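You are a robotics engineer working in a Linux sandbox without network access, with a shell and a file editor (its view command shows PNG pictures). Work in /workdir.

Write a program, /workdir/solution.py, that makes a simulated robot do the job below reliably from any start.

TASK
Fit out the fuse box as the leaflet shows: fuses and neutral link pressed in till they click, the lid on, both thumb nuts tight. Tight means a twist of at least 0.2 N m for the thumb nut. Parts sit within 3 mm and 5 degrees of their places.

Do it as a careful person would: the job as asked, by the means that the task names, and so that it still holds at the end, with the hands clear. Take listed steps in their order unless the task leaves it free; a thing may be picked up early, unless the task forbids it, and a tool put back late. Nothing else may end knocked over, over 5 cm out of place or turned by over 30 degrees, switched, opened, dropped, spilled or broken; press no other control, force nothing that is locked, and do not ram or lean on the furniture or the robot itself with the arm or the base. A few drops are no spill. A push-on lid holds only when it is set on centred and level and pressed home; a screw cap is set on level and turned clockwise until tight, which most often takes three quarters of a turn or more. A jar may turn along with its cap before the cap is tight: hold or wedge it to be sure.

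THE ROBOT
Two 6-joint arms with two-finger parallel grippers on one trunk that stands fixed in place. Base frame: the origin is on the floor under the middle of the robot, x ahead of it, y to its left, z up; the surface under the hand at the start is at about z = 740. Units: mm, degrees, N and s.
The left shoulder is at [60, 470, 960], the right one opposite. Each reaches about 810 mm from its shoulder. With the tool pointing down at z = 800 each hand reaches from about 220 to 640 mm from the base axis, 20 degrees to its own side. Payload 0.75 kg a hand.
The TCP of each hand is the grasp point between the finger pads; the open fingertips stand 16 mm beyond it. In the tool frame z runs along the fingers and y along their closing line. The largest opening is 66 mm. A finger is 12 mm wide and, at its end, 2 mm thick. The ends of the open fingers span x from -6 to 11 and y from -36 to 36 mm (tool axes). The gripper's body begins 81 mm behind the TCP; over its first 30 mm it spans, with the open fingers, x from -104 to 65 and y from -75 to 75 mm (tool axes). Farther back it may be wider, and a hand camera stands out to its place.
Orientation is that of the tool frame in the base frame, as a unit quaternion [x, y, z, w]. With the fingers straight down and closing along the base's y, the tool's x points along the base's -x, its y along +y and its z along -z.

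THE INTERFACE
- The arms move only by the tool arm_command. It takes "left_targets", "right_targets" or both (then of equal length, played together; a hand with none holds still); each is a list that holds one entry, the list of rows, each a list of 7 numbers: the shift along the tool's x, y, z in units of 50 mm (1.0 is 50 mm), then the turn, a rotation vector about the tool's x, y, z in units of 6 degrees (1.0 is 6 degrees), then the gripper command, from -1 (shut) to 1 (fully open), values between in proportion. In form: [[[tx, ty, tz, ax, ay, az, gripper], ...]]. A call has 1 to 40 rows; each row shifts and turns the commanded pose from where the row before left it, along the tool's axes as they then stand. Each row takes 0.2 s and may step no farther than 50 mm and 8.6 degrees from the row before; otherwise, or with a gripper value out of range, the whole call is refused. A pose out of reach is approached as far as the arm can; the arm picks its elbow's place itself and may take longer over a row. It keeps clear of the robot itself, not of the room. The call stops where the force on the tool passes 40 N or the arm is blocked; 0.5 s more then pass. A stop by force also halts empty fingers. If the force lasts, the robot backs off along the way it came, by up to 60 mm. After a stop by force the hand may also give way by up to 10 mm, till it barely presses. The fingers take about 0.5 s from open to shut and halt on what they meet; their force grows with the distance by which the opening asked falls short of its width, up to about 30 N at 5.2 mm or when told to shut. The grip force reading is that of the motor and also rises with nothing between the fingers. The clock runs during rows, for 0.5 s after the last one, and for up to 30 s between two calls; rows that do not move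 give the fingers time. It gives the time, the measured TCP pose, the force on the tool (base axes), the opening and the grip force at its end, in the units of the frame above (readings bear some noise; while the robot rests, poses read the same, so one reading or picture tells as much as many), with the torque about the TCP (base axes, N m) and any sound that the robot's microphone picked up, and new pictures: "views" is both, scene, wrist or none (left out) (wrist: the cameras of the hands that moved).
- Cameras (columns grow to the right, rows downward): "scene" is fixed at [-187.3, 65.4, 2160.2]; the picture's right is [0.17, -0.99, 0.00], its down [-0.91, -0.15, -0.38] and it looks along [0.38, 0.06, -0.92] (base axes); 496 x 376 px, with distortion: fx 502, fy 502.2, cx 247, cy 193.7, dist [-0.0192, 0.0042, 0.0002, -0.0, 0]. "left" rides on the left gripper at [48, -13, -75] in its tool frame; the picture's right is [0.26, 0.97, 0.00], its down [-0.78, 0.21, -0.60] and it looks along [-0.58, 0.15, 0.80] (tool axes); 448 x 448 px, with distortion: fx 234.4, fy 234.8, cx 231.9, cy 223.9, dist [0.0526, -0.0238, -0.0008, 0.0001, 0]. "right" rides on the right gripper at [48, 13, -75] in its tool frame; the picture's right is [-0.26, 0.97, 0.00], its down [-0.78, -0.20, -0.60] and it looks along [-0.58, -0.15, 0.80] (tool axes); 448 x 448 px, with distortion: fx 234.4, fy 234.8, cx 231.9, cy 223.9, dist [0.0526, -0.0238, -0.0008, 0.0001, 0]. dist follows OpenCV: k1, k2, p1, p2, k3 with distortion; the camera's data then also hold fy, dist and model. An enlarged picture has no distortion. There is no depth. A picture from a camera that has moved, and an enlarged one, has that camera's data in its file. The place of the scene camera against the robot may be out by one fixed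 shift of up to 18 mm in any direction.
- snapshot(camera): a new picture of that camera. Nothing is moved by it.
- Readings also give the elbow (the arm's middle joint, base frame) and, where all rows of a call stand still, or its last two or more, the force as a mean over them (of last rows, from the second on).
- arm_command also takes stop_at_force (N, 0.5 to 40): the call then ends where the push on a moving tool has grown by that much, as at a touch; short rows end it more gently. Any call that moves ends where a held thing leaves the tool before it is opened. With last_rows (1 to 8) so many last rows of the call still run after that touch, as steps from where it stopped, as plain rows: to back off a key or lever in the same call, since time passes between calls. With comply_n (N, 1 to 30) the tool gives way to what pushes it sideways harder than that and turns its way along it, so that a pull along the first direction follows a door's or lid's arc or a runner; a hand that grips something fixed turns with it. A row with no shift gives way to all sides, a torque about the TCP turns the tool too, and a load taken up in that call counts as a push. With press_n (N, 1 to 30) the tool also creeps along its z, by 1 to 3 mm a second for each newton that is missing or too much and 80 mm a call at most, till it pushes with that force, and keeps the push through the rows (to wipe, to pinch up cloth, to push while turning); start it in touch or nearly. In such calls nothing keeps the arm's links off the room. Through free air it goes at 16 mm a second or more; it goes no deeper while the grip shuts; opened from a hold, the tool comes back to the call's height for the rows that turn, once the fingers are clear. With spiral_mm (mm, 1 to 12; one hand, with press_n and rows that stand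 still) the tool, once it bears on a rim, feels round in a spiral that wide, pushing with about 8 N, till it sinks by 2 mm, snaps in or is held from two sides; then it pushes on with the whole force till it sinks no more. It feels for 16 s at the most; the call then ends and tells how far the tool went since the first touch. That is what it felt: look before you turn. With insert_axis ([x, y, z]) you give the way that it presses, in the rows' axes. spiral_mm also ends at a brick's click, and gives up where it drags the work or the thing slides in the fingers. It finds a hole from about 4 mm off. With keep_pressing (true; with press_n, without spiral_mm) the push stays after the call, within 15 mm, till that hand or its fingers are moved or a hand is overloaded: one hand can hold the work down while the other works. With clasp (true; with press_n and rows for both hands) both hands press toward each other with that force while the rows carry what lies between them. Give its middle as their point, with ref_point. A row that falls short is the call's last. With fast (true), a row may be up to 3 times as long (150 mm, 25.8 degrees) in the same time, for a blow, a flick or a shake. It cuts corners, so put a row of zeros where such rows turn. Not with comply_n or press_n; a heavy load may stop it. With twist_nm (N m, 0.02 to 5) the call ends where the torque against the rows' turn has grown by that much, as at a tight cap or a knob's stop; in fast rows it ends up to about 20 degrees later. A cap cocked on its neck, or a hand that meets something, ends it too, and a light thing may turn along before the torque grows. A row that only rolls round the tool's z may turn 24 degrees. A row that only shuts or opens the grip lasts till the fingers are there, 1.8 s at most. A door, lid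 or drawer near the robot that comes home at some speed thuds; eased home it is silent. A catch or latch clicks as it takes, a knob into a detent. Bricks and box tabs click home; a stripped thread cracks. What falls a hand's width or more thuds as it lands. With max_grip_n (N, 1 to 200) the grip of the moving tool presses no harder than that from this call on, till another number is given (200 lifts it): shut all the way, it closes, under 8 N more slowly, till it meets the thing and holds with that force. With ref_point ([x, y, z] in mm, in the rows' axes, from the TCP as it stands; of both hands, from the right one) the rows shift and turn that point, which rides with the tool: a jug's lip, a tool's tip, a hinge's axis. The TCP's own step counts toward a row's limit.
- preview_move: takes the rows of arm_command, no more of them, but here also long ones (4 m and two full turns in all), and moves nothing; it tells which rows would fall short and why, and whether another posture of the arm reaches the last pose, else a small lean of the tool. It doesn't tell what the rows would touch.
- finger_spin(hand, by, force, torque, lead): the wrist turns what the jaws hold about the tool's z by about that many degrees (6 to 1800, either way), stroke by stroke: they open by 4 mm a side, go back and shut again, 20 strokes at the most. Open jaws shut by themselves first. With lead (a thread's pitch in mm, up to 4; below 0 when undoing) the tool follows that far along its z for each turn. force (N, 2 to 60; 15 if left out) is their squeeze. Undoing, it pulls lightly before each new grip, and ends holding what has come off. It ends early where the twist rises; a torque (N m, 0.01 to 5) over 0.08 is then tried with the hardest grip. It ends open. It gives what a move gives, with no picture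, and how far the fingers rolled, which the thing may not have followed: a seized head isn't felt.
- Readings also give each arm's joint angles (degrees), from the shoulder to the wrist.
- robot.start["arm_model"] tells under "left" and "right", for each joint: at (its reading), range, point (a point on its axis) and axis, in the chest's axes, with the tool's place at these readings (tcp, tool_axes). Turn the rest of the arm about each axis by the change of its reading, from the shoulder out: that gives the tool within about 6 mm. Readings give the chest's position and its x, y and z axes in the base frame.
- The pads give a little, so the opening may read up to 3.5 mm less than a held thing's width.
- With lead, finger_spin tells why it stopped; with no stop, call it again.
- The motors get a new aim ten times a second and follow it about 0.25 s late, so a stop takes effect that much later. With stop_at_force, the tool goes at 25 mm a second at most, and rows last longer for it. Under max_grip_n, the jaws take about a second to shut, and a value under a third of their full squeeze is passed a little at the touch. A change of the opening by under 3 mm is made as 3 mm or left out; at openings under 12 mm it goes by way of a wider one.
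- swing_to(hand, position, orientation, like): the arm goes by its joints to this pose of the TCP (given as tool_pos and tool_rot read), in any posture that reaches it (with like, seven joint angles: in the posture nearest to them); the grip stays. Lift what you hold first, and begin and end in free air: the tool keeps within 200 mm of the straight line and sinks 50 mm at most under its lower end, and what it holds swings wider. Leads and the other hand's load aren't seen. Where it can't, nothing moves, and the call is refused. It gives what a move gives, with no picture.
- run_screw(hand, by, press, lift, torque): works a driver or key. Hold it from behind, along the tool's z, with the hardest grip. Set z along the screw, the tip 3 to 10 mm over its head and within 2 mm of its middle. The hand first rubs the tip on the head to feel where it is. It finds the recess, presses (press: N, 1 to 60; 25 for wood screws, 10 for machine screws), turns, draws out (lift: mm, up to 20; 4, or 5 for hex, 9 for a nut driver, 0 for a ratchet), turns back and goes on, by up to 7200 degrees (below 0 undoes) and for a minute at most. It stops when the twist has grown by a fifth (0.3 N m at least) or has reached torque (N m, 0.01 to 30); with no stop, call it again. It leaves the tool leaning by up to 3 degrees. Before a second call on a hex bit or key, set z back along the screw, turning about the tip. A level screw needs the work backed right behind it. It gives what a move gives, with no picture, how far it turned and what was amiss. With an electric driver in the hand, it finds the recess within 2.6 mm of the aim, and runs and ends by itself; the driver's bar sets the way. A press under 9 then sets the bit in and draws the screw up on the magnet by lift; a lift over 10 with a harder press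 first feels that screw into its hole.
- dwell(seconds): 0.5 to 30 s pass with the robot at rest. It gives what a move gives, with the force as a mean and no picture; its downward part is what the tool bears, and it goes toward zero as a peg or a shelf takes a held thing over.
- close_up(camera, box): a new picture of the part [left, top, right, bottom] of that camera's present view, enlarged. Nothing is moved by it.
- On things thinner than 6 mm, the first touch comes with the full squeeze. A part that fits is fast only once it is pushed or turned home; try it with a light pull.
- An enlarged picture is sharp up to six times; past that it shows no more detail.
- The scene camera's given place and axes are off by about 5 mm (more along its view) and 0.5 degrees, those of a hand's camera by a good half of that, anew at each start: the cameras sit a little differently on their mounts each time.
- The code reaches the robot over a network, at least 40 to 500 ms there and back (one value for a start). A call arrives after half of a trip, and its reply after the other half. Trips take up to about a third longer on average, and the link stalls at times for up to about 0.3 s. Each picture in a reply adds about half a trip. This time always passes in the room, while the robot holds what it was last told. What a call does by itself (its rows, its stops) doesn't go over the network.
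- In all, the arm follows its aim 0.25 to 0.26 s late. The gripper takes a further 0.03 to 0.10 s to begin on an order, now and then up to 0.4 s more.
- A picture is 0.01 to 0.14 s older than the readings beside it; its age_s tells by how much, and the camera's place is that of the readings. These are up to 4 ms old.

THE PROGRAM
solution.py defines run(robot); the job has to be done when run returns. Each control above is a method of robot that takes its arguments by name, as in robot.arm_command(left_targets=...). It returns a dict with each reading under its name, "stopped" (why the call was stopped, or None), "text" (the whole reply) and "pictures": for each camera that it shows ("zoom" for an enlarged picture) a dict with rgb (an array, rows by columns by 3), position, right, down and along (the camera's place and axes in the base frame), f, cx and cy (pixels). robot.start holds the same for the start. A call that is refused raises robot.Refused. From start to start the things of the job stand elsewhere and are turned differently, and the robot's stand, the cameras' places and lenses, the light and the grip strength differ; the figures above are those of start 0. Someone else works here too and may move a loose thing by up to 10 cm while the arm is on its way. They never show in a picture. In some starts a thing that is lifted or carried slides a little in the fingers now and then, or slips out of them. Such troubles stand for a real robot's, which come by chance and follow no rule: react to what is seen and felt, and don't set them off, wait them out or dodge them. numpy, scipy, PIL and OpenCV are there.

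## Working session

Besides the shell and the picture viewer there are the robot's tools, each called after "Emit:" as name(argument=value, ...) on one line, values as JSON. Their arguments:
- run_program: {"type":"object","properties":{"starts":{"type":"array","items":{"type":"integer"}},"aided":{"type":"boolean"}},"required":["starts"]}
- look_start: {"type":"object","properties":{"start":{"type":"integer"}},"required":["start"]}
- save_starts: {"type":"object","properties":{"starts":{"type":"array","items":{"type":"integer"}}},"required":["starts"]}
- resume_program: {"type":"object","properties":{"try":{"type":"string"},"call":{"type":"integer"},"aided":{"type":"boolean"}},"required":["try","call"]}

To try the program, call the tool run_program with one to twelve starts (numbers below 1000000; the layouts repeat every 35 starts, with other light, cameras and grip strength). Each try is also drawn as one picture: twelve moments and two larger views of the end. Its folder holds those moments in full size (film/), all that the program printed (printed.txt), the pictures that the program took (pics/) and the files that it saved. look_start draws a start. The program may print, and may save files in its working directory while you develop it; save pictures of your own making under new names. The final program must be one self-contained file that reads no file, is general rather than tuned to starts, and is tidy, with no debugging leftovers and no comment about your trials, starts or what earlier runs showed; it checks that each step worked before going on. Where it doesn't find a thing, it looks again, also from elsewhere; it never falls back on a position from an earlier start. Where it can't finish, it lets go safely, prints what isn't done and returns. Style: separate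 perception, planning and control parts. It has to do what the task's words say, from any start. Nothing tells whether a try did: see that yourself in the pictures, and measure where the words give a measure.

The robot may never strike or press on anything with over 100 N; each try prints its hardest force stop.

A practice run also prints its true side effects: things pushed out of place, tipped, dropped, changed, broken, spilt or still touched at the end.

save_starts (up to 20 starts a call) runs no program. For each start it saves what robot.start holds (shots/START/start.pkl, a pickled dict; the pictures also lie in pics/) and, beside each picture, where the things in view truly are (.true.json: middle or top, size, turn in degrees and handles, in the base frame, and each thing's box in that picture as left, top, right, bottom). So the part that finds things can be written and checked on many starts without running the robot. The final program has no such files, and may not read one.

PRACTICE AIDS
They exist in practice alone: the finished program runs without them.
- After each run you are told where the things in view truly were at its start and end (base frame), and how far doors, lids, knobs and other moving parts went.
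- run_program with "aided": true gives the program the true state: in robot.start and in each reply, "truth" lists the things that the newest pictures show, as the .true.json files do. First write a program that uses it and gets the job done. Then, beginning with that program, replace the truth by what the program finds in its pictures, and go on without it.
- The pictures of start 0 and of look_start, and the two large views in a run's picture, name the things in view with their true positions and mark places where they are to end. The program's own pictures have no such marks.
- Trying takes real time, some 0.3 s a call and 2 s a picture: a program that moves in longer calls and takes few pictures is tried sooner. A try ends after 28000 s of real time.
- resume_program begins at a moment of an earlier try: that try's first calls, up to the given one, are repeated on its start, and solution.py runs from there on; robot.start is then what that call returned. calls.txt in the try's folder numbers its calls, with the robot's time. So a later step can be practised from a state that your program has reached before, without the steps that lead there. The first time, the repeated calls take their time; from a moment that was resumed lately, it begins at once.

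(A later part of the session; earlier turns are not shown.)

```bash
cd /workdir; wc -l src/*.py; ls runs | tail -15
```

```text
   169 src/10_geometry.py
   132 src/20_shapes.py
   181 src/25_kinds.py
   259 src/30_vision.py
   174 src/35_plan_view.py
    79 src/40_kinematics.py
   293 src/50_world.py
   336 src/55_planner.py
   127 src/60_drive.py
   122 src/65_hand.py
   575 src/70_job.py
  2447 total
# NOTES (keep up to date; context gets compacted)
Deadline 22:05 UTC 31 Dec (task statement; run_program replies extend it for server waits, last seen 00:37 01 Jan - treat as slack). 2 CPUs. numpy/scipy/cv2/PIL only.
025_start50
025_start52
025_start53
029_start105
029_start108
029_start120
029_start147
029_start38
029_start53
029_start71
029_start72
029_start76
029_start79
029_start80
029_start84
```

```bash
cd /workdir; cat src/50_world.py
```

```text
# =====================================================================================
# Perception, third layer: one Kalman filter over the poses of tools, cameras and things.
# =====================================================================================

class Belief:
    """The joint covariance of the nudges by which all frames may be wrong."""

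    def __init__(self):
        self.covariance = np.zeros((0, 0))
        self.frames = []

    def admit(self, frame, covariance):
        first = len(self.covariance)
        self.covariance = block_diag(self.covariance, covariance)
        self.frames.append(frame)
        return slice(first, len(self.covariance))

    def rewrite(self, rows, slopes, noise):
        """Replaces some of the errors by a linear function of all of them, plus fresh noise."""
        cross = slopes @ self.covariance
        self.covariance[rows], self.covariance[:, rows] = cross, cross.T
        self.covariance[rows, rows] = cross @ slopes.T + noise

    def learn(self, slopes, information, pull):
        """Takes in a measurement, in information form, of the nudge that slopes describes."""
        cross = self.covariance @ slopes.T
        gain = cross @ np.linalg.inv(np.eye(6) + information @ slopes @ cross)
        narrowed = self.covariance - gain @ information @ cross.T
        self.covariance = (narrowed + narrowed.T) / 2
        for frame in self.frames:
            frame.correct(gain[frame.rows] @ pull)


class Frame:
    """A pose on a parent frame; without a parent it is given in the base frame."""

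    def __init__(self, belief, local, covariance, parent=None):
        self.belief, self.local, self.parent = belief, local, parent
        self.rows = belief.admit(self, covariance)

    @property
    def pose(self):
        return self.local if self.parent is None else self.parent.pose @ self.local

    def slopes(self):
        """The nudge of the pose, in base axes, for each error in the belief."""
        J = np.zeros((6, len(self.belief.covariance)))
        if self.parent is None:
            J[:, self.rows] = np.eye(6)
            return J
        R = self.parent.pose[:3, :3]
        J[:, self.rows] = reframe(R)
        return J + lever(R @ self.local[:3, 3]) @ self.parent.slopes()

    def seen_from(self, other):
        """The pose in another frame, and its slopes."""
        if other is None:
            return self.pose, self.slopes()
        A, B = other.pose, self.pose
        return inv(A) @ B, reframe(A[:3, :3].T) @ (self.slopes() - lever(B[:3, 3] - A[:3, 3]) @ other.slopes())

    def correct(self, change):
        self.local = nudge(self.local, change)

    def ride(self, parent):
        """Changes the parent and keeps the pose."""
        self.local, slopes = self.seen_from(parent)
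        self.parent = parent
        self.belief.rewrite(self.rows, slopes, 0)

    def put(self, parent, local, covariance):
        """Forgets what was known and starts afresh."""
        self.parent, self.local = parent, local
        self.belief.rewrite(self.rows, np.zeros((6, len(self.belief.covariance))), covariance)

    def doubt(self, covariance):
        self.belief.covariance[self.rows, self.rows] += covariance


class Tool(Frame):
    """Where a hand truly is: the motors' readings with an offset for each joint, and a small remainder
    that changes from place to place."""

    REMAINDER = spread(1.0, 0.25)

    def __init__(self, belief, kinematics, posture):
        self.kinematics, self.posture, self.known_at = kinematics, posture, kinematics.forward(posture)
        self.offsets, self.remainder = np.zeros(6), np.zeros(6)
        super().__init__(belief, None, block_diag(spread(0.6, 0.9, 1.2, 1.5, 2.5, 1.5), self.REMAINDER))

    @property
    def pose(self):
        return nudge(self.kinematics.forward(self.posture + self.offsets), self.remainder)

    def slopes(self):
        J = np.zeros((6, len(self.belief.covariance)))
        J[:, self.rows] = np.c_[self.kinematics.jacobian(self.posture + self.offsets), np.eye(6)]
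        return J

    def correct(self, change):
        self.offsets, self.remainder = self.offsets + change[:6], self.remainder + change[6:]

    def doubt(self, covariance):
        super().doubt(block_diag(np.zeros((6, 6)), covariance))

    def read(self, posture):
        """Takes a new reading; the farther the hand has gone, the less is known of the remainder."""
        self.posture, T = posture, self.kinematics.forward(posture)
        distance = np.linalg.norm(between(self.known_at, T) * (1, 1, 1, 3, 3, 3))
        if distance > 10:
            kept = np.exp(-(distance / 130) ** 2)
            rows = slice(self.rows.start + 6, self.rows.stop)
            self.belief.rewrite(rows, kept * np.eye(len(self.belief.covariance))[rows], (1 - kept ** 2) * self.REMAINDER)
            self.remainder, self.known_at = kept * self.remainder, T

    def reading_for(self, T):
        """The posture that the motors have to read for the hand to be truly at T."""
        return self.kinematics.inverse(nudge(T, -self.remainder)) - self.offsets


class Thing(Frame):
    def __init__(self, belief, kind):
        super().__init__(belief, np.eye(4), np.zeros((6, 6)))
        self.kind, self.shape = kind, kind.shape
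        self.known, self.fallen, self.seat, self.failed_grips = False, False, None, []

    def rest(self):
        """Takes in that the thing lies on the table."""
        information = np.diag(np.square([0, 0, 1 / 0.3, 1 / 0.15, 1 / 0.15, 0]))
        self.belief.learn(self.slopes(), information, information @ between(self.pose, self.kind.settled(self.pose)))
        self.local = self.kind.settled(self.local)


SEARCH_ORDER = ([LEAFLET], [RACK], [BOX], [GREEN_COVER], [YELLOW_COVER], [LID], [LINK], [NUT] * 2, [FUSE] * 3,
                [WIDE_GROMMET, NARROW_GROMMET, NARROW_GROMMET])
SEEN, SURE, PLAIN, FEW_POINTS, SURPRISE = 0.4, 0.6, 0.75, 25, 20.0


class World:
    def __init__(self):
        self.belief = Belief()
        self.groups = [[Thing(self.belief, kind) for kind in kinds] for kinds in SEARCH_ORDER]
        self.things = sum(self.groups, []) + [Thing(self.belief, PARTITION) for _ in RACK_SLOTS]
        self.box, self.rack = self.all(BOX)[0], self.all(RACK)[0]
        self.overhead = Frame(self.belief, np.eye(4), np.zeros((6, 6)))
        self.table, self.refuted = None, []

    def all(self, kind):
        return [thing for thing in self.things if thing.kind is kind]

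    def parts(self):
        return [thing for thing in self.things if thing.kind.grips]

    def loose(self):
        """The parts that are known to lie on the table."""
        return [thing for thing in self.parts() if thing.known and thing.parent is None]

    def bodies(self, but=()):
        return [(thing.shape, thing.pose) for thing in self.things if thing.known and thing not in but]

    def match(self, view, camera, frame, shape, others, leeway=np.zeros((6, 6))):
        """Looks for a frame's shape in a picture. leeway is a covariance by which it may have moved."""
        guess, slopes = frame.seen_from(camera)
        own = slopes[:, frame.rows][:, :6]
        covariance = 2.5 * slopes @ self.belief.covariance @ slopes.T + own @ leeway @ own.T + spread(0.7, 0.5)
        into = inv(camera.pose)
        return search(view, shape, guess, covariance, [(other, into @ T) for other, T in others])

    def accept(self, view, camera, frame, shape, fit, allow=None):
        """Lets the filter learn from a fit, which can be no truer than the shape that was fitted. If the fit
        is a surprise, allow is called first, to widen the doubt that can explain it."""
        middle = apply(fit.pose, shape.centre)
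        distance, ray = np.linalg.norm(middle), unit(middle)
        flaw = 0.25 / shape.radius
        floor = spread(0.15 + 0.4 * distance / view.f, flaw / RAD)
        floor[:3, :3] += np.outer(ray, ray) * (flaw * distance) ** 2
        arm = lever(fit.pose[:3, 3] - middle)
        soften = np.linalg.inv(np.eye(6) + fit.information @ arm @ floor @ arm.T)
        guess, slopes = frame.seen_from(camera)
        information = soften @ fit.information
        pull = information @ between(guess, fit.pose) + soften @ fit.pull
        expected = information + information @ slopes @ self.belief.covariance @ slopes.T @ information
        if allow and pull @ np.linalg.solve(expected + 1e-6 * np.eye(6), pull) > SURPRISE:
            allow()
        self.belief.learn(slopes, information, pull)

    def locate(self, view, camera, thing, hands=(), leeway=None):
        """The best fit of a thing in a picture. With a leeway it is also sought where it may have shifted to."""
        others = self.bodies(but=[thing]) + list(hands)
        fit = self.match(view, camera, thing, thing.shape, others)
        if leeway is not None and fit.count >= FEW_POINTS and fit.support < PLAIN:
            moved = self.match(view, camera, thing, thing.shape, others, leeway)
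            if moved.count >= FEW_POINTS and moved.merit > fit.merit + (0.06 if fit.support < SURE else 0.11):
                return moved
        return fit

    def update(self, view, camera, thing, fit, leeway=None):
        """Learns from a fit of a thing. A surprise is put down to the leeway, or for the box to the arm."""
        def allow():
            if thing is not self.box:
                thing.doubt(spread(2, 2) if leeway is None else leeway)
            elif camera.parent:
                camera.parent.doubt(spread(2, 0.5))

        self.accept(view, camera, thing, thing.shape, fit, allow)

    def observe(self, view, camera, thing, hands=(), leeway=None):
        """Updates a thing from a picture. True if it was seen, False if it is missing, None if it is out of
        sight. Without a leeway the thing is only a landmark, and is passed over unless it is clearly seen."""
        fit = self.locate(view, camera, thing, hands, leeway)
        if fit.count < FEW_POINTS:
            return None
        least = 0.75 * SEEN if thing is self.box else 1.3 * SEEN if leeway is None else SEEN
        if fit.support >= least:
            self.update(view, camera, thing, fit, leeway)
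        return fit.support >= least

    def recognise(self, view, camera, thing, hands, fit):
        """Tells whether a loose thing lies otherwise than a fit says: the other way up, or, if the fit is
        doubtful or the thing has fallen, anyhow and anywhere in the picture."""
        others, into, kind = self.bodies(but=[thing]), inv(camera.pose), thing.kind
        rivals = [(kind.settled(camera.pose @ fit.pose @ flip), 0.02) for flip in kind.flips]
        if fit.support < SURE or thing.fallen:
            finder = Finder(top_view([view]))
            poses = finder.around(kind, thing.pose, others, thing.fallen) + finder.find([kind], others, thing.fallen)
            rivals += [(T, 0.08) for T in poses if T is not None]
        best, most = None, 0.0
        for T, lead in rivals:
            rival = refine(view, thing.shape, into @ T, into @ T, spread(2, 2),
                           [(shape, into @ place) for shape, place in others + list(hands)])
            if rival.count >= FEW_POINTS and rival.support > max(SEEN, fit.support + lead, most):
                best, most = rival.pose, rival.support
        if best is not None:
            self.spot(thing, camera, best)
        return best is not None

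    def mistaken(self, view, camera, narrow, hands, fit):
        """Tells whether the wide grommet lies where a fit has a narrow one, which then counts as missing."""
        (wide,), into = self.all(WIDE_GROMMET), inv(camera.pose)
        others = [(shape, into @ T) for shape, T in self.bodies(but=[narrow, wide]) + hands]
        rival = search(view, wide.shape, fit.pose, spread(4, 3), others)
        if rival.count >= FEW_POINTS and rival.support > max(SURE, fit.support + 0.03):
            self.spot(wide, camera, rival.pose)
            narrow.known = False
        return not narrow.known

    def discover(self, top, camera, hands, least=FAIR_MATCH):
        """Looks for the things that aren't known in a top view that was made from a camera's pictures."""
        finder = Finder(top, self.refuted)
        for group in self.groups:
            missing = [thing for thing in group if not thing.known]
            if missing:
                poses = finder.find([thing.kind for thing in missing], self.bodies() + hands,
                                    any(thing.fallen for thing in missing), least)
                for thing, T in zip(missing, poses):
                    if T is not None:
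                        self.spot(thing, camera, inv(camera.pose) @ T)
        return finder

    def spot(self, thing, camera, local):
        """Takes in a thing that was found on the table, at a pose in the camera's frame."""
        ray = unit(local[:3, 3])
        covariance = spread(1.5, 3.0)
        covariance[:3, :3] += np.outer(ray, ray) * 200.0 ** 2
        thing.put(camera, local, covariance)
        thing.ride(None)
        thing.rest()
        thing.known, thing.failed_grips = True, []
        for partition in self.all(PARTITION) if thing is self.rack else ():
            self.shelve(partition)

    def shelve(self, partition):
        """Takes a partition to stand in its slot of the rack."""
        y = RACK_SLOTS[self.all(PARTITION).index(partition)]
        partition.put(self.rack, shift(0, y, 6), spread(1.5, 0.7, 0.3, 3, 0.3, 0.7))
        partition.known = True

    def refute(self, thing):
        """Takes in that a loose thing isn't where it was thought to be."""
        if thing.parent is None:
            thing.known = False
            self.refuted.append(apply(thing.pose, thing.shape.centre))

    def lose(self, thing):
        """Forgets where a thing is. A partition can only be taken again if it has dropped back into the rack."""
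        thing.seat = None
        if thing.kind is PARTITION:
            self.shelve(thing)
        else:
            thing.known, thing.fallen = False, True
            thing.ride(None)
```

```bash
cd /workdir; cat src/70_job.py
```

```text
# =====================================================================================
# The job: the leaflet's steps, each done, checked and, if need be, done again.
# =====================================================================================

ON_TABLE, IN_HAND, IN_SEAT = spread(9, 9, 0.2, 0.2, 0.2, 12), spread(3, 0.4, 4, 1, 11, 0.8), spread(2, 2, 6, 3, 3, 2)
TABLE_POINTS = np.array([(x, y, TABLE_Z) for x in range(200, 741, 20) for y in range(-470, 771, 20)])
SWEEP = np.array([(250, 600), (280, 330), (550, 560), (550, 250), (280, 60), (550, -20), (280, -250), (550, -280)])
SWEEP_SHIFTS = ((0, 0), (40, 60), (-30, -60), (40, -60), (-30, 60))
ROUND_NUT, NUT_GAP, TIGHT = pose((0, 0, 6.5 + TIP[2]), DOWN), 46.0, 0.4


class Job:
    def __init__(self, robot):
        self.robot, self.world = robot, World()
        readers = []
        self.hands = {side: Hand(robot, side, self.world, readers) for side in SIDES}
        self.planner = Planner(self.world, {side: hand.drive.kinematics for side, hand in self.hands.items()})
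        self.scene = View(robot.start["pictures"]["scene"])
        self.done, self.upset, self.sweeps = [], False, 0

    # ---- getting about

    def terrain(self, hand):
        """What a hand and its load have to keep clear of."""
        other = self.other(hand)
        return self.planner.terrain([hand.load, other.load], aloft=[] if other.parked else other.solids())

    def travel(self, hand, T, terrain):
        last = hand.tool.reading_for(T) + hand.tool.offsets
        if not np.isfinite(last).all():
            raise Trouble("out of reach")
        path = self.planner.path(hand.side, hand.drive.posture + hand.tool.offsets, last, hand.bulk(), terrain)
        hand.follow(path - hand.tool.offsets)

    def clear_above(self, hand, T, terrain, pulls=(0,)):
        """The pose, raised until the hand and its load have room all round, and drawn toward the shoulder by
        the first of the pulls that brings it within reach."""
        inward = unit((hand.drive.kinematics.shoulder - T[:3, 3]) * (1, 1, 0))
        poses = np.array([[pose(pull * inward + rise * EZ) @ T for pull in pulls] for rise in range(0, 150, 5)])
        reached = hand.reaches(poses)
        poses = poses[np.arange(len(poses)), reached.argmax(axis=1)][reached.any(axis=1)]
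        if not len(poses):
            raise Trouble("out of reach")
        return poses[np.argmax(np.minimum(terrain.level(poses, hand.bulk()), 4))]

    def go_above(self, hand, T):
        terrain = self.terrain(hand)
        self.travel(hand, self.clear_above(hand, T, terrain, range(0, 70, 5)), terrain)

    def withdraw(self, hand):
        """Lifts the hand straight up until it has room."""
        hand.line(self.clear_above(hand, shift(z=20) @ hand.pose, self.planner.terrain([hand.load])), 8.0)

    def berth(self, hand, back=0.0):
        """Takes a hand out to its side, clear of the other arm, and farther back by an angle of the waist."""
        sign = 1 if hand.side == "left" else -1
        arm = hand.drive.kinematics
        q = arm.inverse(pose((220, 760 * sign, 1100), rot(60 * sign * EZ) @ DOWN))
        q[0] += arm.sense * sign * back
        q[5] = np.clip(hand.drive.posture[5], -90, 90)
        self.travel(hand, arm.forward(q), self.terrain(hand))
        hand.parked = True

    def park(self, hand):
        if not hand.parked:
            self.berth(hand)

    def other(self, hand):
        return self.hands[SIDES[hand.side == "left"]]

    # ---- looking

    def fingers(self):
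        return [hand.fingers() for hand in self.hands.values() if not hand.parked]

    def look(self, hand, thing, leeway):
        """Takes a picture and updates the box and a thing from it. Tells whether the thing was seen.
        If the other hand is watching, that has the first say."""
        watched = self.other(hand).watching and self.look(self.other(hand), thing, 2 * leeway)
        view = hand.picture()
        for landmark in [self.world.box, *(lid for lid in self.world.all(LID) if lid.seat)]:
            self.world.observe(view, hand.camera, landmark, self.fingers())
        return self.world.observe(view, hand.camera, thing, self.fingers(), None if watched else leeway) or watched

    def peer(self, hand, point, distance, way=-EZ):
        """Takes an empty hand to where its camera has a point in view. Tells whether there is such a place."""
        terrain = self.terrain(hand)
        tools = self.planner.viewpoints(hand.side, hand.mount, point, distance, terrain, way)
        if len(tools):
            hand.open(FULL_GAP)
            self.travel(hand, tools[0], terrain)
        return len(tools) > 0

    def peer_at(self, point, distance):
        """Has the nearer hand peer at a point, with the other out of its way. Gives that hand, if it got there."""
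        hand = self.hands["left" if point[1] > 0 else "right"]
        self.park(self.other(hand))
        return hand if self.peer(hand, point, distance) else None

    def review(self, thing):
        """Looks from near by whether a thing truly lies as it seemed to from afar."""
        hand = self.peer_at(apply(thing.pose, thing.shape.centre), 150 + thing.shape.radius)
        if hand:
            self.examine(hand, thing)
        else:
            self.world.refute(thing)

    def watch(self, hand, target):
        """Posts the other hand where it sees the face of a plate that the holding hand sees only edge on."""
        watcher, middle = self.other(hand), apply(target, hand.load.shape.centre) + 25 * EZ
        across = target[:3, 1] * np.sign(target[:3, 1] @ (middle - watcher.drive.kinematics.shoulder))
        watcher.watching = self.peer(watcher, middle, 250, unit(across - 0.7 * EZ))

    def examine(self, hand, thing):
        """Has a close look at a thing that is to be picked up. Tells whether it lies as was thought."""
        world, view, before = self.world, hand.picture(), thing.pose
        world.observe(view, hand.camera, world.box, self.fingers())
        fit = world.locate(view, hand.camera, thing, self.fingers(), ON_TABLE)
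        if thing.kind is NARROW_GROMMET and world.mistaken(view, hand.camera, thing, self.fingers(), fit):
            raise Trouble("what seemed a narrow grommet is the wide one")
        if thing.parent is None and world.recognise(view, hand.camera, thing, self.fingers(), fit):
            return False
        if fit.count < FEW_POINTS or fit.support < SEEN:
            world.refute(thing)
            raise Trouble(f"the {thing.kind.name} isn't where it was")
        world.update(view, hand.camera, thing, fit, ON_TABLE)
        for other in world.things:
            gap = np.linalg.norm((other.pose - thing.pose)[:2, 3]) - other.shape.radius - thing.shape.radius
            if other.known and other is not thing and other.kind.grips and other.seat is None and gap < 15:
                world.observe(view, hand.camera, other, self.fingers())
        return np.linalg.norm(between(before, thing.pose)) < 14

    def hides_table(self, hand):
        """Whether an arm stands between the scene camera and much of the table."""
        into = inv(self.scene.pose)
        pixels = self.scene.project(apply(into, TABLE_POINTS))
        columns, rows = pixels[self.scene.shows(pixels, 1)].astype(int).T
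        return silhouette(self.scene, [(Shape(solids, 50.0), into @ T) for solids, T in hand.solids()])[rows, columns].mean() > 0.06

    def overhead_view(self):
        """The table from above, joined from enlarged pictures of the scene camera."""
        whole = View(self.robot.snapshot(camera="scene")["pictures"]["scene"])
        points = apply(inv(whole.pose), TABLE_POINTS)
        pixels = whole.project(points)
        pixels = pixels[whole.shows(pixels, 0)]
        size = whole.size * min(1.0, whole.f / (1.05 * np.median(np.linalg.norm(points, axis=1))))
        views = [whole]
        for left in np.arange(pixels[:, 0].min(), pixels[:, 0].max(), size[0] - 3):
            rows = pixels[(pixels[:, 0] >= left) & (pixels[:, 0] < left + size[0]), 1]
            for upper in np.arange(rows.min(), rows.max(), size[1] - 3):
                corner = np.minimum((left, upper), whole.size - size)
                reply = self.robot.close_up(camera="scene", box=np.r_[corner, corner + size].astype(int).tolist())
                views.append(View(reply["pictures"]["zoom"]))
        return top_view(views)

    def survey(self):
        """Checks from above that the loose things are where they were, and finds those that aren't."""
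        world, hands = self.world, self.hands.values()
        for hand in hands:
            self.park(hand)
        in_the_way = [hand for hand in hands if self.hides_table(hand)]
        for hand in in_the_way:
            self.berth(hand, 60.0)
        top = self.overhead_view()
        robot = [(Shape(solids, 50.0), T) for solids, T in sum((hand.solids() for hand in hands), self.planner.stands)]
        for hand in in_the_way:
            self.berth(hand)
        if world.table is None:
            world.overhead.put(None, top.pose, spread(12, 0.5))
        top.pose = world.overhead.pose
        top.covered &= ~silhouette(top, [(shape, inv(top.pose) @ T) for shape, T in robot], 12)
        for thing in world.loose():
            thing.known = world.observe(top, world.overhead, thing, robot, ON_TABLE) is not False
        finder = world.discover(top, world.overhead, robot)
        if world.table is None:
            corners = top.rays(cv2.convexHull(cv2.findNonZero(finder.table))[:, 0]) * top.f
            world.table = apply(top.pose, corners)[:, :2].astype(np.float32)

    def sweep(self, wanted):
        """Looks over the table with the hands' cameras while a wanted thing is missing, first where it was last."""
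        world = self.world
        spots = [thing.pose[:2, 3] for thing in wanted if not thing.known and thing.pose[2, 3] > 0]
        spots += list(SWEEP + SWEEP_SHIFTS[self.sweeps % len(SWEEP_SHIFTS)])
        self.sweeps += 1
        while spots and (missing := [thing for thing in wanted if not thing.known]):
            if missing[0].pose[2, 3] > 0:
                spots.sort(key=lambda spot: np.linalg.norm(spot - missing[0].pose[:2, 3]))
            hand = self.peer_at(np.r_[spots.pop(0), TABLE_Z], 290)
            if hand:
                view = hand.picture()
                if world.box.known:
                    world.observe(view, hand.camera, world.box, self.fingers())
                for thing in world.loose():
                    world.observe(view, hand.camera, thing, self.fingers(), ON_TABLE)
                world.discover(top_view([view]), hand.camera, self.fingers(), 1.2 * FAIR_MATCH)

    def calibrate(self, hand, thing, looks):
        """Ties a hand, its camera and the scene camera together by looking at a thing from several sides."""
        self.park(self.other(hand))
        terrain, rolls = self.planner.terrain(), []
        for T in self.planner.viewpoints(hand.side, hand.mount, apply(thing.pose, thing.shape.centre), 270, terrain):
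            roll = hand.tool.reading_for(T)[5]
            if len(rolls) < looks and all(abs(roll - other) > 70 for other in rolls):
                rolls.append(roll)
                hand.open(FULL_GAP - 15 * len(rolls))
                self.travel(hand, T, terrain)
                view, fingers = hand.picture(), hand.fingers()
                fit = self.world.match(view, hand.camera, hand.tool, fingers[0], ())
                if fit.support > SEEN:
                    self.world.accept(view, hand.camera, hand.tool, fingers[0], fit)
                self.world.observe(view, hand.camera, thing, [hand.fingers()])
                for near in self.world.things:
                    if near.known and near is not thing and near.kind is not LEAFLET:
                        self.world.observe(view, hand.camera, near, [hand.fingers()])

    # ---- handling

    def take(self, hand, thing, grip):
        """Picks a thing up. Returns with an empty hand if it doesn't lie as the plan supposed."""
        self.park(self.other(hand))
        approach = self.planner.approach(hand.side, thing, grip)
        thing.failed_grips.append(grip)
        hand.open(grip.to_take)
        self.go_above(hand, shift(z=25) @ thing.pose @ approach @ shift(z=-55))
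        if self.examine(hand, thing):
            rise = apply(thing.pose, thing.shape.points)[:, 2].max() + 9 - apply(thing.pose @ approach, TIP)[2]
            hand.line(shift(z=rise) @ thing.pose @ approach, 12.0)
            if self.examine(hand, thing):
                hand.settle(shift(z=rise) @ thing.pose @ approach, 2.0)
                if not hand.lower(thing.pose @ approach):
                    raise Trouble(f"something is in the way of the fingers at the {thing.kind.name}")
                hand.settle(thing.pose @ approach, 1.3, 2)
                self.grasp(hand, thing, grip)
            self.withdraw(hand)
        thing.failed_grips.clear()

    def grasp(self, hand, thing, grip):
        """Shuts the fingers on a thing. They centre it, and square it up unless they stay too far apart."""
        offset = between(np.eye(4), inv(thing.pose @ grip.pose) @ hand.pose)
        excess = hand.shut() - grip.width
        if not -5 < excess < 4.5 or hand.drive.gap < 0.3:
            raise Trouble(f"the fingers didn't close on the {thing.kind.name}")
        askew = np.clip(excess / 2.5, 0, 1)
        thing.put(hand.tool, inv(grip.pose @ nudge(np.eye(4), offset * (1, 0, 1, askew, 1, askew))),
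                  spread(1.0, 0.6 + askew, 1.0, 1.5 + 3 * askew, 2.0, 1.2 + 3 * askew))
        hand.carry(thing, grip)

    def check_load(self, hand):
        """Looks at how the thing sits in the fingers now. Tells whether it was seen."""
        thing = hand.load
        if not hand.holds():
            raise Trouble(f"the {thing.kind.name} has left the fingers")
        pivot = lever(thing.local[:3, 3] - TIP + 6 * EZ)
        thing.doubt(pivot @ spread(0.3, 0.1, 0.3, 0.2, 0.6, 0.2) @ pivot.T)
        return any(self.look(hand, thing, times * pivot @ IN_HAND @ pivot.T) for times in (1, 5))

    def release(self, hand, gap, parent):
        thing = hand.load
        thing.ride(parent)
        hand.carry(None)
        hand.open(gap)
        return thing

    def put_down(self, hand, target):
        """Sets the held thing down on the table."""
        thing = hand.load
        self.go_above(hand, shift(z=30) @ target @ inv(thing.local))
        seen = self.check_load(hand)
        T = target @ inv(thing.local)
        free = hand.lower(shift(z=6) @ T, 22.0)
        hand.line(shift(z=-3.5) @ T if free else hand.pose, 2.5, 0)
        self.release(hand, hand.grip.to_take, None)
        thing.doubt(spread(1.5, 1.5, 3, 4, 4, 2))
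        thing.rest()
        thing.fallen |= not (seen and free)
        self.withdraw(hand)

    def hand_over(self, giver, move):
        """Passes the held thing to the other hand."""
        thing, taker, grip = giver.load, self.other(giver), move.onward
        self.travel(giver, move.target @ inv(thing.local), self.terrain(giver))
        self.check_load(giver)
        giver.settle(move.target @ inv(thing.local), 3.0)
        taker.open(grip.to_take + 6)
        poses = np.array([thing.pose @ grip.pose @ shift(z=-back) for back in (150, 120, 90)])
        self.travel(taker, poses[taker.reaches(poses).argmax()], self.terrain(taker))
        taker.line(thing.pose @ grip.pose @ shift(z=-75), 16.0)
        for back in (28, 0):
            if not self.look(taker, thing, IN_HAND):
                raise Trouble(f"the {thing.kind.name} can't be seen in the other hand")
            taker.line(thing.pose @ grip.pose @ shift(z=-back), 9.0)
        taker.settle(thing.pose @ grip.pose, 1.2)
        self.grasp(taker, thing, grip)
        giver.carry(None)
        giver.open(20)
        giver.line(giver.pose @ shift(z=-70), 12.0)
        self.park(giver)

    def fit(self, hand, seat, target):
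        """Brings the held thing into its seat."""
        thing, box = hand.load, self.world.box
        local = min((seat.pose @ twin for twin in thing.kind.twins),
                    key=lambda T: np.linalg.norm(between(box.pose @ T, target)[3:]))

        def goal(offset=np.eye(4)):
            """The tool's pose for the thing to be at an offset from its seat, by what is known now."""
            return box.pose @ local @ offset @ inv(thing.local)

        def miss():
            return inv(box.pose @ local) @ thing.pose

        if thing.kind is NUT:
            local = local @ turn(z=2 * ROLL_LIMIT - hand.roll_room(goal()))
            self.catch_thread(hand, seat, goal)
            self.release(hand, hand.grip.to_take, box)
        else:
            if thing.kind is PARTITION and not self.other(hand).watching:
                self.go_above(hand, goal(shift(z=seat.entry + 25)))
                self.watch(hand, target)
            clicks = hand.drive.clicks
            self.enter(hand, seat, goal, miss)
            self.press(hand, seat, goal, miss, clicks)
            self.release(hand, hand.grip.to_leave, box)
            thing.doubt(spread(0.7, 1.0))
            self.withdraw(hand)
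            if not seat.clicks:
                self.inspect(hand, seat, thing, miss)
        thing.seat = seat

    def inspect(self, hand, seat, thing, miss):
        """Makes sure that a thing sits in its seat, with a second look from elsewhere if it seems not to."""
        seen = self.look(hand, thing, IN_SEAT)
        if not (seen and seat.holds(miss())) and self.peer(hand, apply(thing.pose, thing.shape.centre), 130 + thing.shape.radius):
            seen = self.look(hand, thing, 4 * IN_SEAT)
        if seen is False and thing.kind is not PARTITION:
            self.world.lose(thing)
        if not (thing.known and seat.holds(miss())):
            raise Trouble(f"the {thing.kind.name} doesn't sit in its place")

    def hover(self, hand, goal, offset):
        """Brings the held thing to an offset from its seat, just above the mouth, looking twice on the way."""
        self.go_above(hand, shift(z=15) @ goal(offset))
        if not self.check_load(hand) and hand.load.kind is not PARTITION:
            raise Trouble(f"the {hand.load.kind.name} has shifted in the fingers")
        hand.settle(shift(z=max(hand.above(goal(offset)), 8)) @ goal(offset), 4.0)
        if not hand.lower(shift(z=1) @ goal(offset), 30.0):
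            raise Trouble(f"something is in the way of the {hand.load.kind.name}")
        self.check_load(hand)
        hand.settle(goal(offset), 1.2)

    def enter(self, hand, seat, goal, miss):
        """Leads the held thing into the mouth of its seat, more boldly each time that it meets the rim."""
        thing = hand.load
        terrain, costs = self.planner.terrain([thing]), dict(seat.LEAD_COSTS)
        for lead in costs:
            tools = np.array([goal(T) for T in seat.way_in(lead, 0)[::4]])
            each = self.planner.tool_costs(hand.side, tools, np.full(len(tools), hand.drive.gap), terrain, 0)
            costs[lead] += np.minimum(each, 60).mean() + 100 * (not hand.reaches(tools).all())
        leads = sorted(costs, key=costs.get)
        for attempt in range(5):
            way = seat.way_in(leads[attempt % 2 if costs[leads[1]] < costs[leads[0]] + 5 else 0], 0.9 * attempt)
            self.hover(hand, goal, way[0])
            hand.trace([goal(T) for T in way[1:]], np.zeros((len(way) - 1, 3)))
            if self.check_load(hand) and seat.receives(miss(), way[-1]):
                return
            hand.line(shift(z=max(seat.entry + 12 - miss()[2, 3], 8)) @ hand.pose, push=0)
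        raise Trouble(f"the {thing.kind.name} didn't enter")

    def press(self, hand, seat, goal, miss, clicks):
        """Slides the held thing down its seat and presses it home, harder if need be."""
        for _ in range(2):
            if hand.above(goal()) > 4 or np.linalg.norm(between(hand.pose, goal())[:2]) > 1.2:
                hand.line(goal(shift(z=min(3, hand.above(goal())))), 3.0, 0)
        hand.line(goal(shift(z=-1)), 2.0, 4.0, 3)
        for force in seat.presses:
            with contextlib.suppress(Trouble):
                hand.line(hand.pose, push=force, least=6)
            hand.ease()
            self.check_load(hand)
            if hand.drive.clicks > clicks if seat.clicks else seat.holds(miss(), 0.65):
                return
            hand.line(goal(shift(z=miss()[2, 3] - 1)), push=4.0, least=3)
        home = seat.holds(miss(), 0.4 if seat.clicks else 1.5)
        hand.ease()
        if not home:
            raise Trouble(f"the {hand.load.kind.name} didn't go home")

    def catch_thread(self, hand, seat, goal):
        """Sets the held nut on its stud and gives it a first turn, after which it has to resist a pull."""
        for _ in range(4):
            self.hover(hand, goal, shift(z=seat.entry + 4))
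            hand.line(goal(shift(z=seat.entry - 4)), 2.0, 2.0)
            hand.roll(hand.roll_room(), twist_nm=TIGHT / 2)
            low = hand.pose
            for pull, most in ((9.0, 0.6), (16.0, 2.5)):
                hand.line(low, push=-pull, least=4)
                if hand.above(low) < most:
                    return hand.line(low, push=0, least=3)
            hand.line(shift(z=12) @ hand.pose, push=0)
        raise Trouble("the thumb nut didn't catch on its thread")

    def regrip(self, hand, seat, squeeze):
        """Rolls the open fingers back round a nut on its stud, keeping them centred, and shuts them again."""
        T = self.world.box.pose @ seat.pose @ ROUND_NUT
        hand.open(NUT_GAP)
        hand.settle(T @ turn(z=heading(inv(T) @ hand.pose)), 2.5, 3)
        if not hand.roll(hand.roll_room() - 2 * ROLL_LIMIT, twist_nm=0.5):
            raise Trouble("something is in the way of the fingers round the thumb nut")
        hand.settle(T @ turn(z=heading(inv(T) @ hand.pose)), 1.2, 3)
        if abs(hand.shut(squeeze) - NUT_WIDTH + 1.5) > 3.5:
            raise Trouble("the fingers didn't close on the thumb nut")

    def screw_down(self, hand, seat):
        """Runs a nut down with a light grip, which slips when it is home, and tightens it with a firm one."""
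        for _ in range(16):
            self.regrip(hand, seat, 12.0)
            if not hand.roll(hand.roll_room(), 12.0, twist_nm=0.1):
                self.regrip(hand, seat, FULL_SQUEEZE)
                for step in range(8):
                    hand.roll(6.0, 3.5)
                    if hand.drive.twist > (TIGHT if step < 6 else 0.8 * TIGHT):
                        return
        raise Trouble("the thumb nut doesn't get tight")

    def tighten(self, nut):
        """Screws a nut that has caught on its stud all the way down."""
        seat, T = nut.seat, self.world.box.pose @ nut.seat.pose @ ROUND_NUT
        hand = min(self.hands.values(), key=lambda h: (h.parked, np.linalg.norm(h.drive.kinematics.shoulder - T[:3, 3])))
        if hand.parked:
            hand.open(NUT_GAP)
            self.go_above(hand, shift(z=30) @ T @ turn(z=hand.roll_room(T) - 2 * ROLL_LIMIT))
            if not self.look(hand, nut, IN_SEAT):
                self.world.lose(nut)
                raise Trouble("the thumb nut has come off")
        self.screw_down(hand, seat)
        hand.open(NUT_GAP)
        nut.put(self.world.box, seat.pose, spread(1.0, 1.0))
        self.withdraw(hand)
        self.look(hand, nut, IN_SEAT)

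    def recover(self):
        """Gets the hands free after a step went wrong, and takes stock. A partition is kept in the hand, as
        it wouldn't stand on the table."""
        for hand in self.hands.values():
            if hand.parked:
                continue
            if hand.load and not hand.holds():
                self.world.lose(hand.load)
                hand.carry(None)
            if hand.load is None and hand.drive.jaws < -0.99:
                hand.open(max(hand.drive.gap + 7, 14))
            self.withdraw(hand)
        self.unload(but=PARTITION)
        if not self.held():
            self.sweep(self.world.parts())
            self.survey()
            self.sweep(self.world.parts())

    def unload(self, but=None):
        for thing, (side, grip) in self.held().items():
            place = None if thing.kind is but else self.planner.resting_place(side, thing, grip)
            if place is not None:
                self.put_down(self.hands[side], place)

    # ---- the steps

    def held(self):
        return {hand.load: (hand.side, hand.grip) for hand in self.hands.values() if hand.load}

    def choose(self, seat):
        """The first move for the thing that is easiest to bring to a seat, and that thing."""
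        held = self.held()
        things = [thing for thing in held or self.world.all(seat.kind) if thing.known and thing.seat is None]
        for tight in (False, True):
            moves = [self.planner.next_move(thing, seat, self.planner.terrain([thing], tight=tight), held.get(thing))
                     for thing in things]
            if any(moves):
                return min(((move, thing) for move, thing in zip(moves, things) if move), key=lambda option: option[0].cost)
        for thing in () if held else things:
            self.review(thing)
        raise Trouble(f"no way to bring a {seat.kind.name} to its seat")

    def carry(self, seat, move, thing):
        hand = self.hands[move.side]
        if hand.load is None:
            self.take(hand, thing, move.grip)
        if hand.load is None:
            return
        if move.final:
            self.fit(hand, seat, move.target)
        elif move.onward:
            self.hand_over(hand, move)
        else:
            self.put_down(hand, move.target)

    def advance(self, seat):
        """Makes the next move toward filling a seat. Tells whether it is done."""
        for thing in self.world.things:
            if thing.seat is seat:
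                if thing.kind is NUT:
                    self.tighten(thing)
                return True
        self.carry(seat, *self.choose(seat))
        return False

    def ready_nuts(self):
        """Moves a nut that the lid would be in the way of. Tells whether there was none."""
        world, planner = self.world, self.planner
        lidded = [(LID.shape.solids, world.box.pose @ LID_SEAT.pose)]
        for nut, seat in zip(world.all(NUT), STEPS[-1]):
            if nut.known and self.held().keys() <= {nut}:
                later = planner.terrain([nut, *world.all(LID)], lidded)
                early = planner.next_move(nut, seat, planner.terrain([nut]), self.held().get(nut), later)
                late = planner.next_move(nut, seat, later)
                if early and not early.final and (self.held() or late is None or early.cost < late.cost - 3):
                    self.carry(seat, early, nut)
                    return False
        return True

    def persist(self, name, step):
        """Repeats a step until it is done, and recovers from trouble in between. Tells whether it got done."""
        setbacks = 0
        for _ in range(16):
            try:
                if self.upset:
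                    self.recover()
                self.upset = False
                if step():
                    return True
            except Trouble as trouble:
                print(f"{name}: {trouble}")
                setbacks, self.upset = setbacks + 1, True
                if setbacks > 5:
                    break
        return False

    def get_ready(self):
        """Finds the things and tunes both hands to the pictures."""
        world = self.world
        self.survey()
        self.sweep([world.box, world.rack])
        if not (world.rack.known and world.box.known):
            raise Trouble("the fuse box or the rack isn't to be seen")
        self.calibrate(self.hands["right"], world.rack, 2)
        self.calibrate(self.hands["left"], world.box, 3)
        self.sweep(world.things)
        return True

    def let_go(self):
        """Puts down whatever is still held and takes the hands away."""
        self.unload()
        for hand in self.hands.values():
            self.park(hand)
        return True

    def work(self):
        seats = list(itertools.chain(*STEPS))
        if self.world.table is not None or self.persist("getting ready", self.get_ready):
            for seat in seats:
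                if seat in self.done:
                    continue
                if seat is LID_SEAT:
                    self.persist("thumb nuts", self.ready_nuts)
                if not self.persist(seat.name, lambda: self.advance(seat)):
                    break
                self.done.append(seat)
        self.persist("letting go", self.let_go)
        left = [seat.name for seat in seats if seat not in self.done]
        print("Not done: " + ", ".join(left) if left else "The fuse box is fitted out.")


def run(robot):
    Job(robot).work()
```

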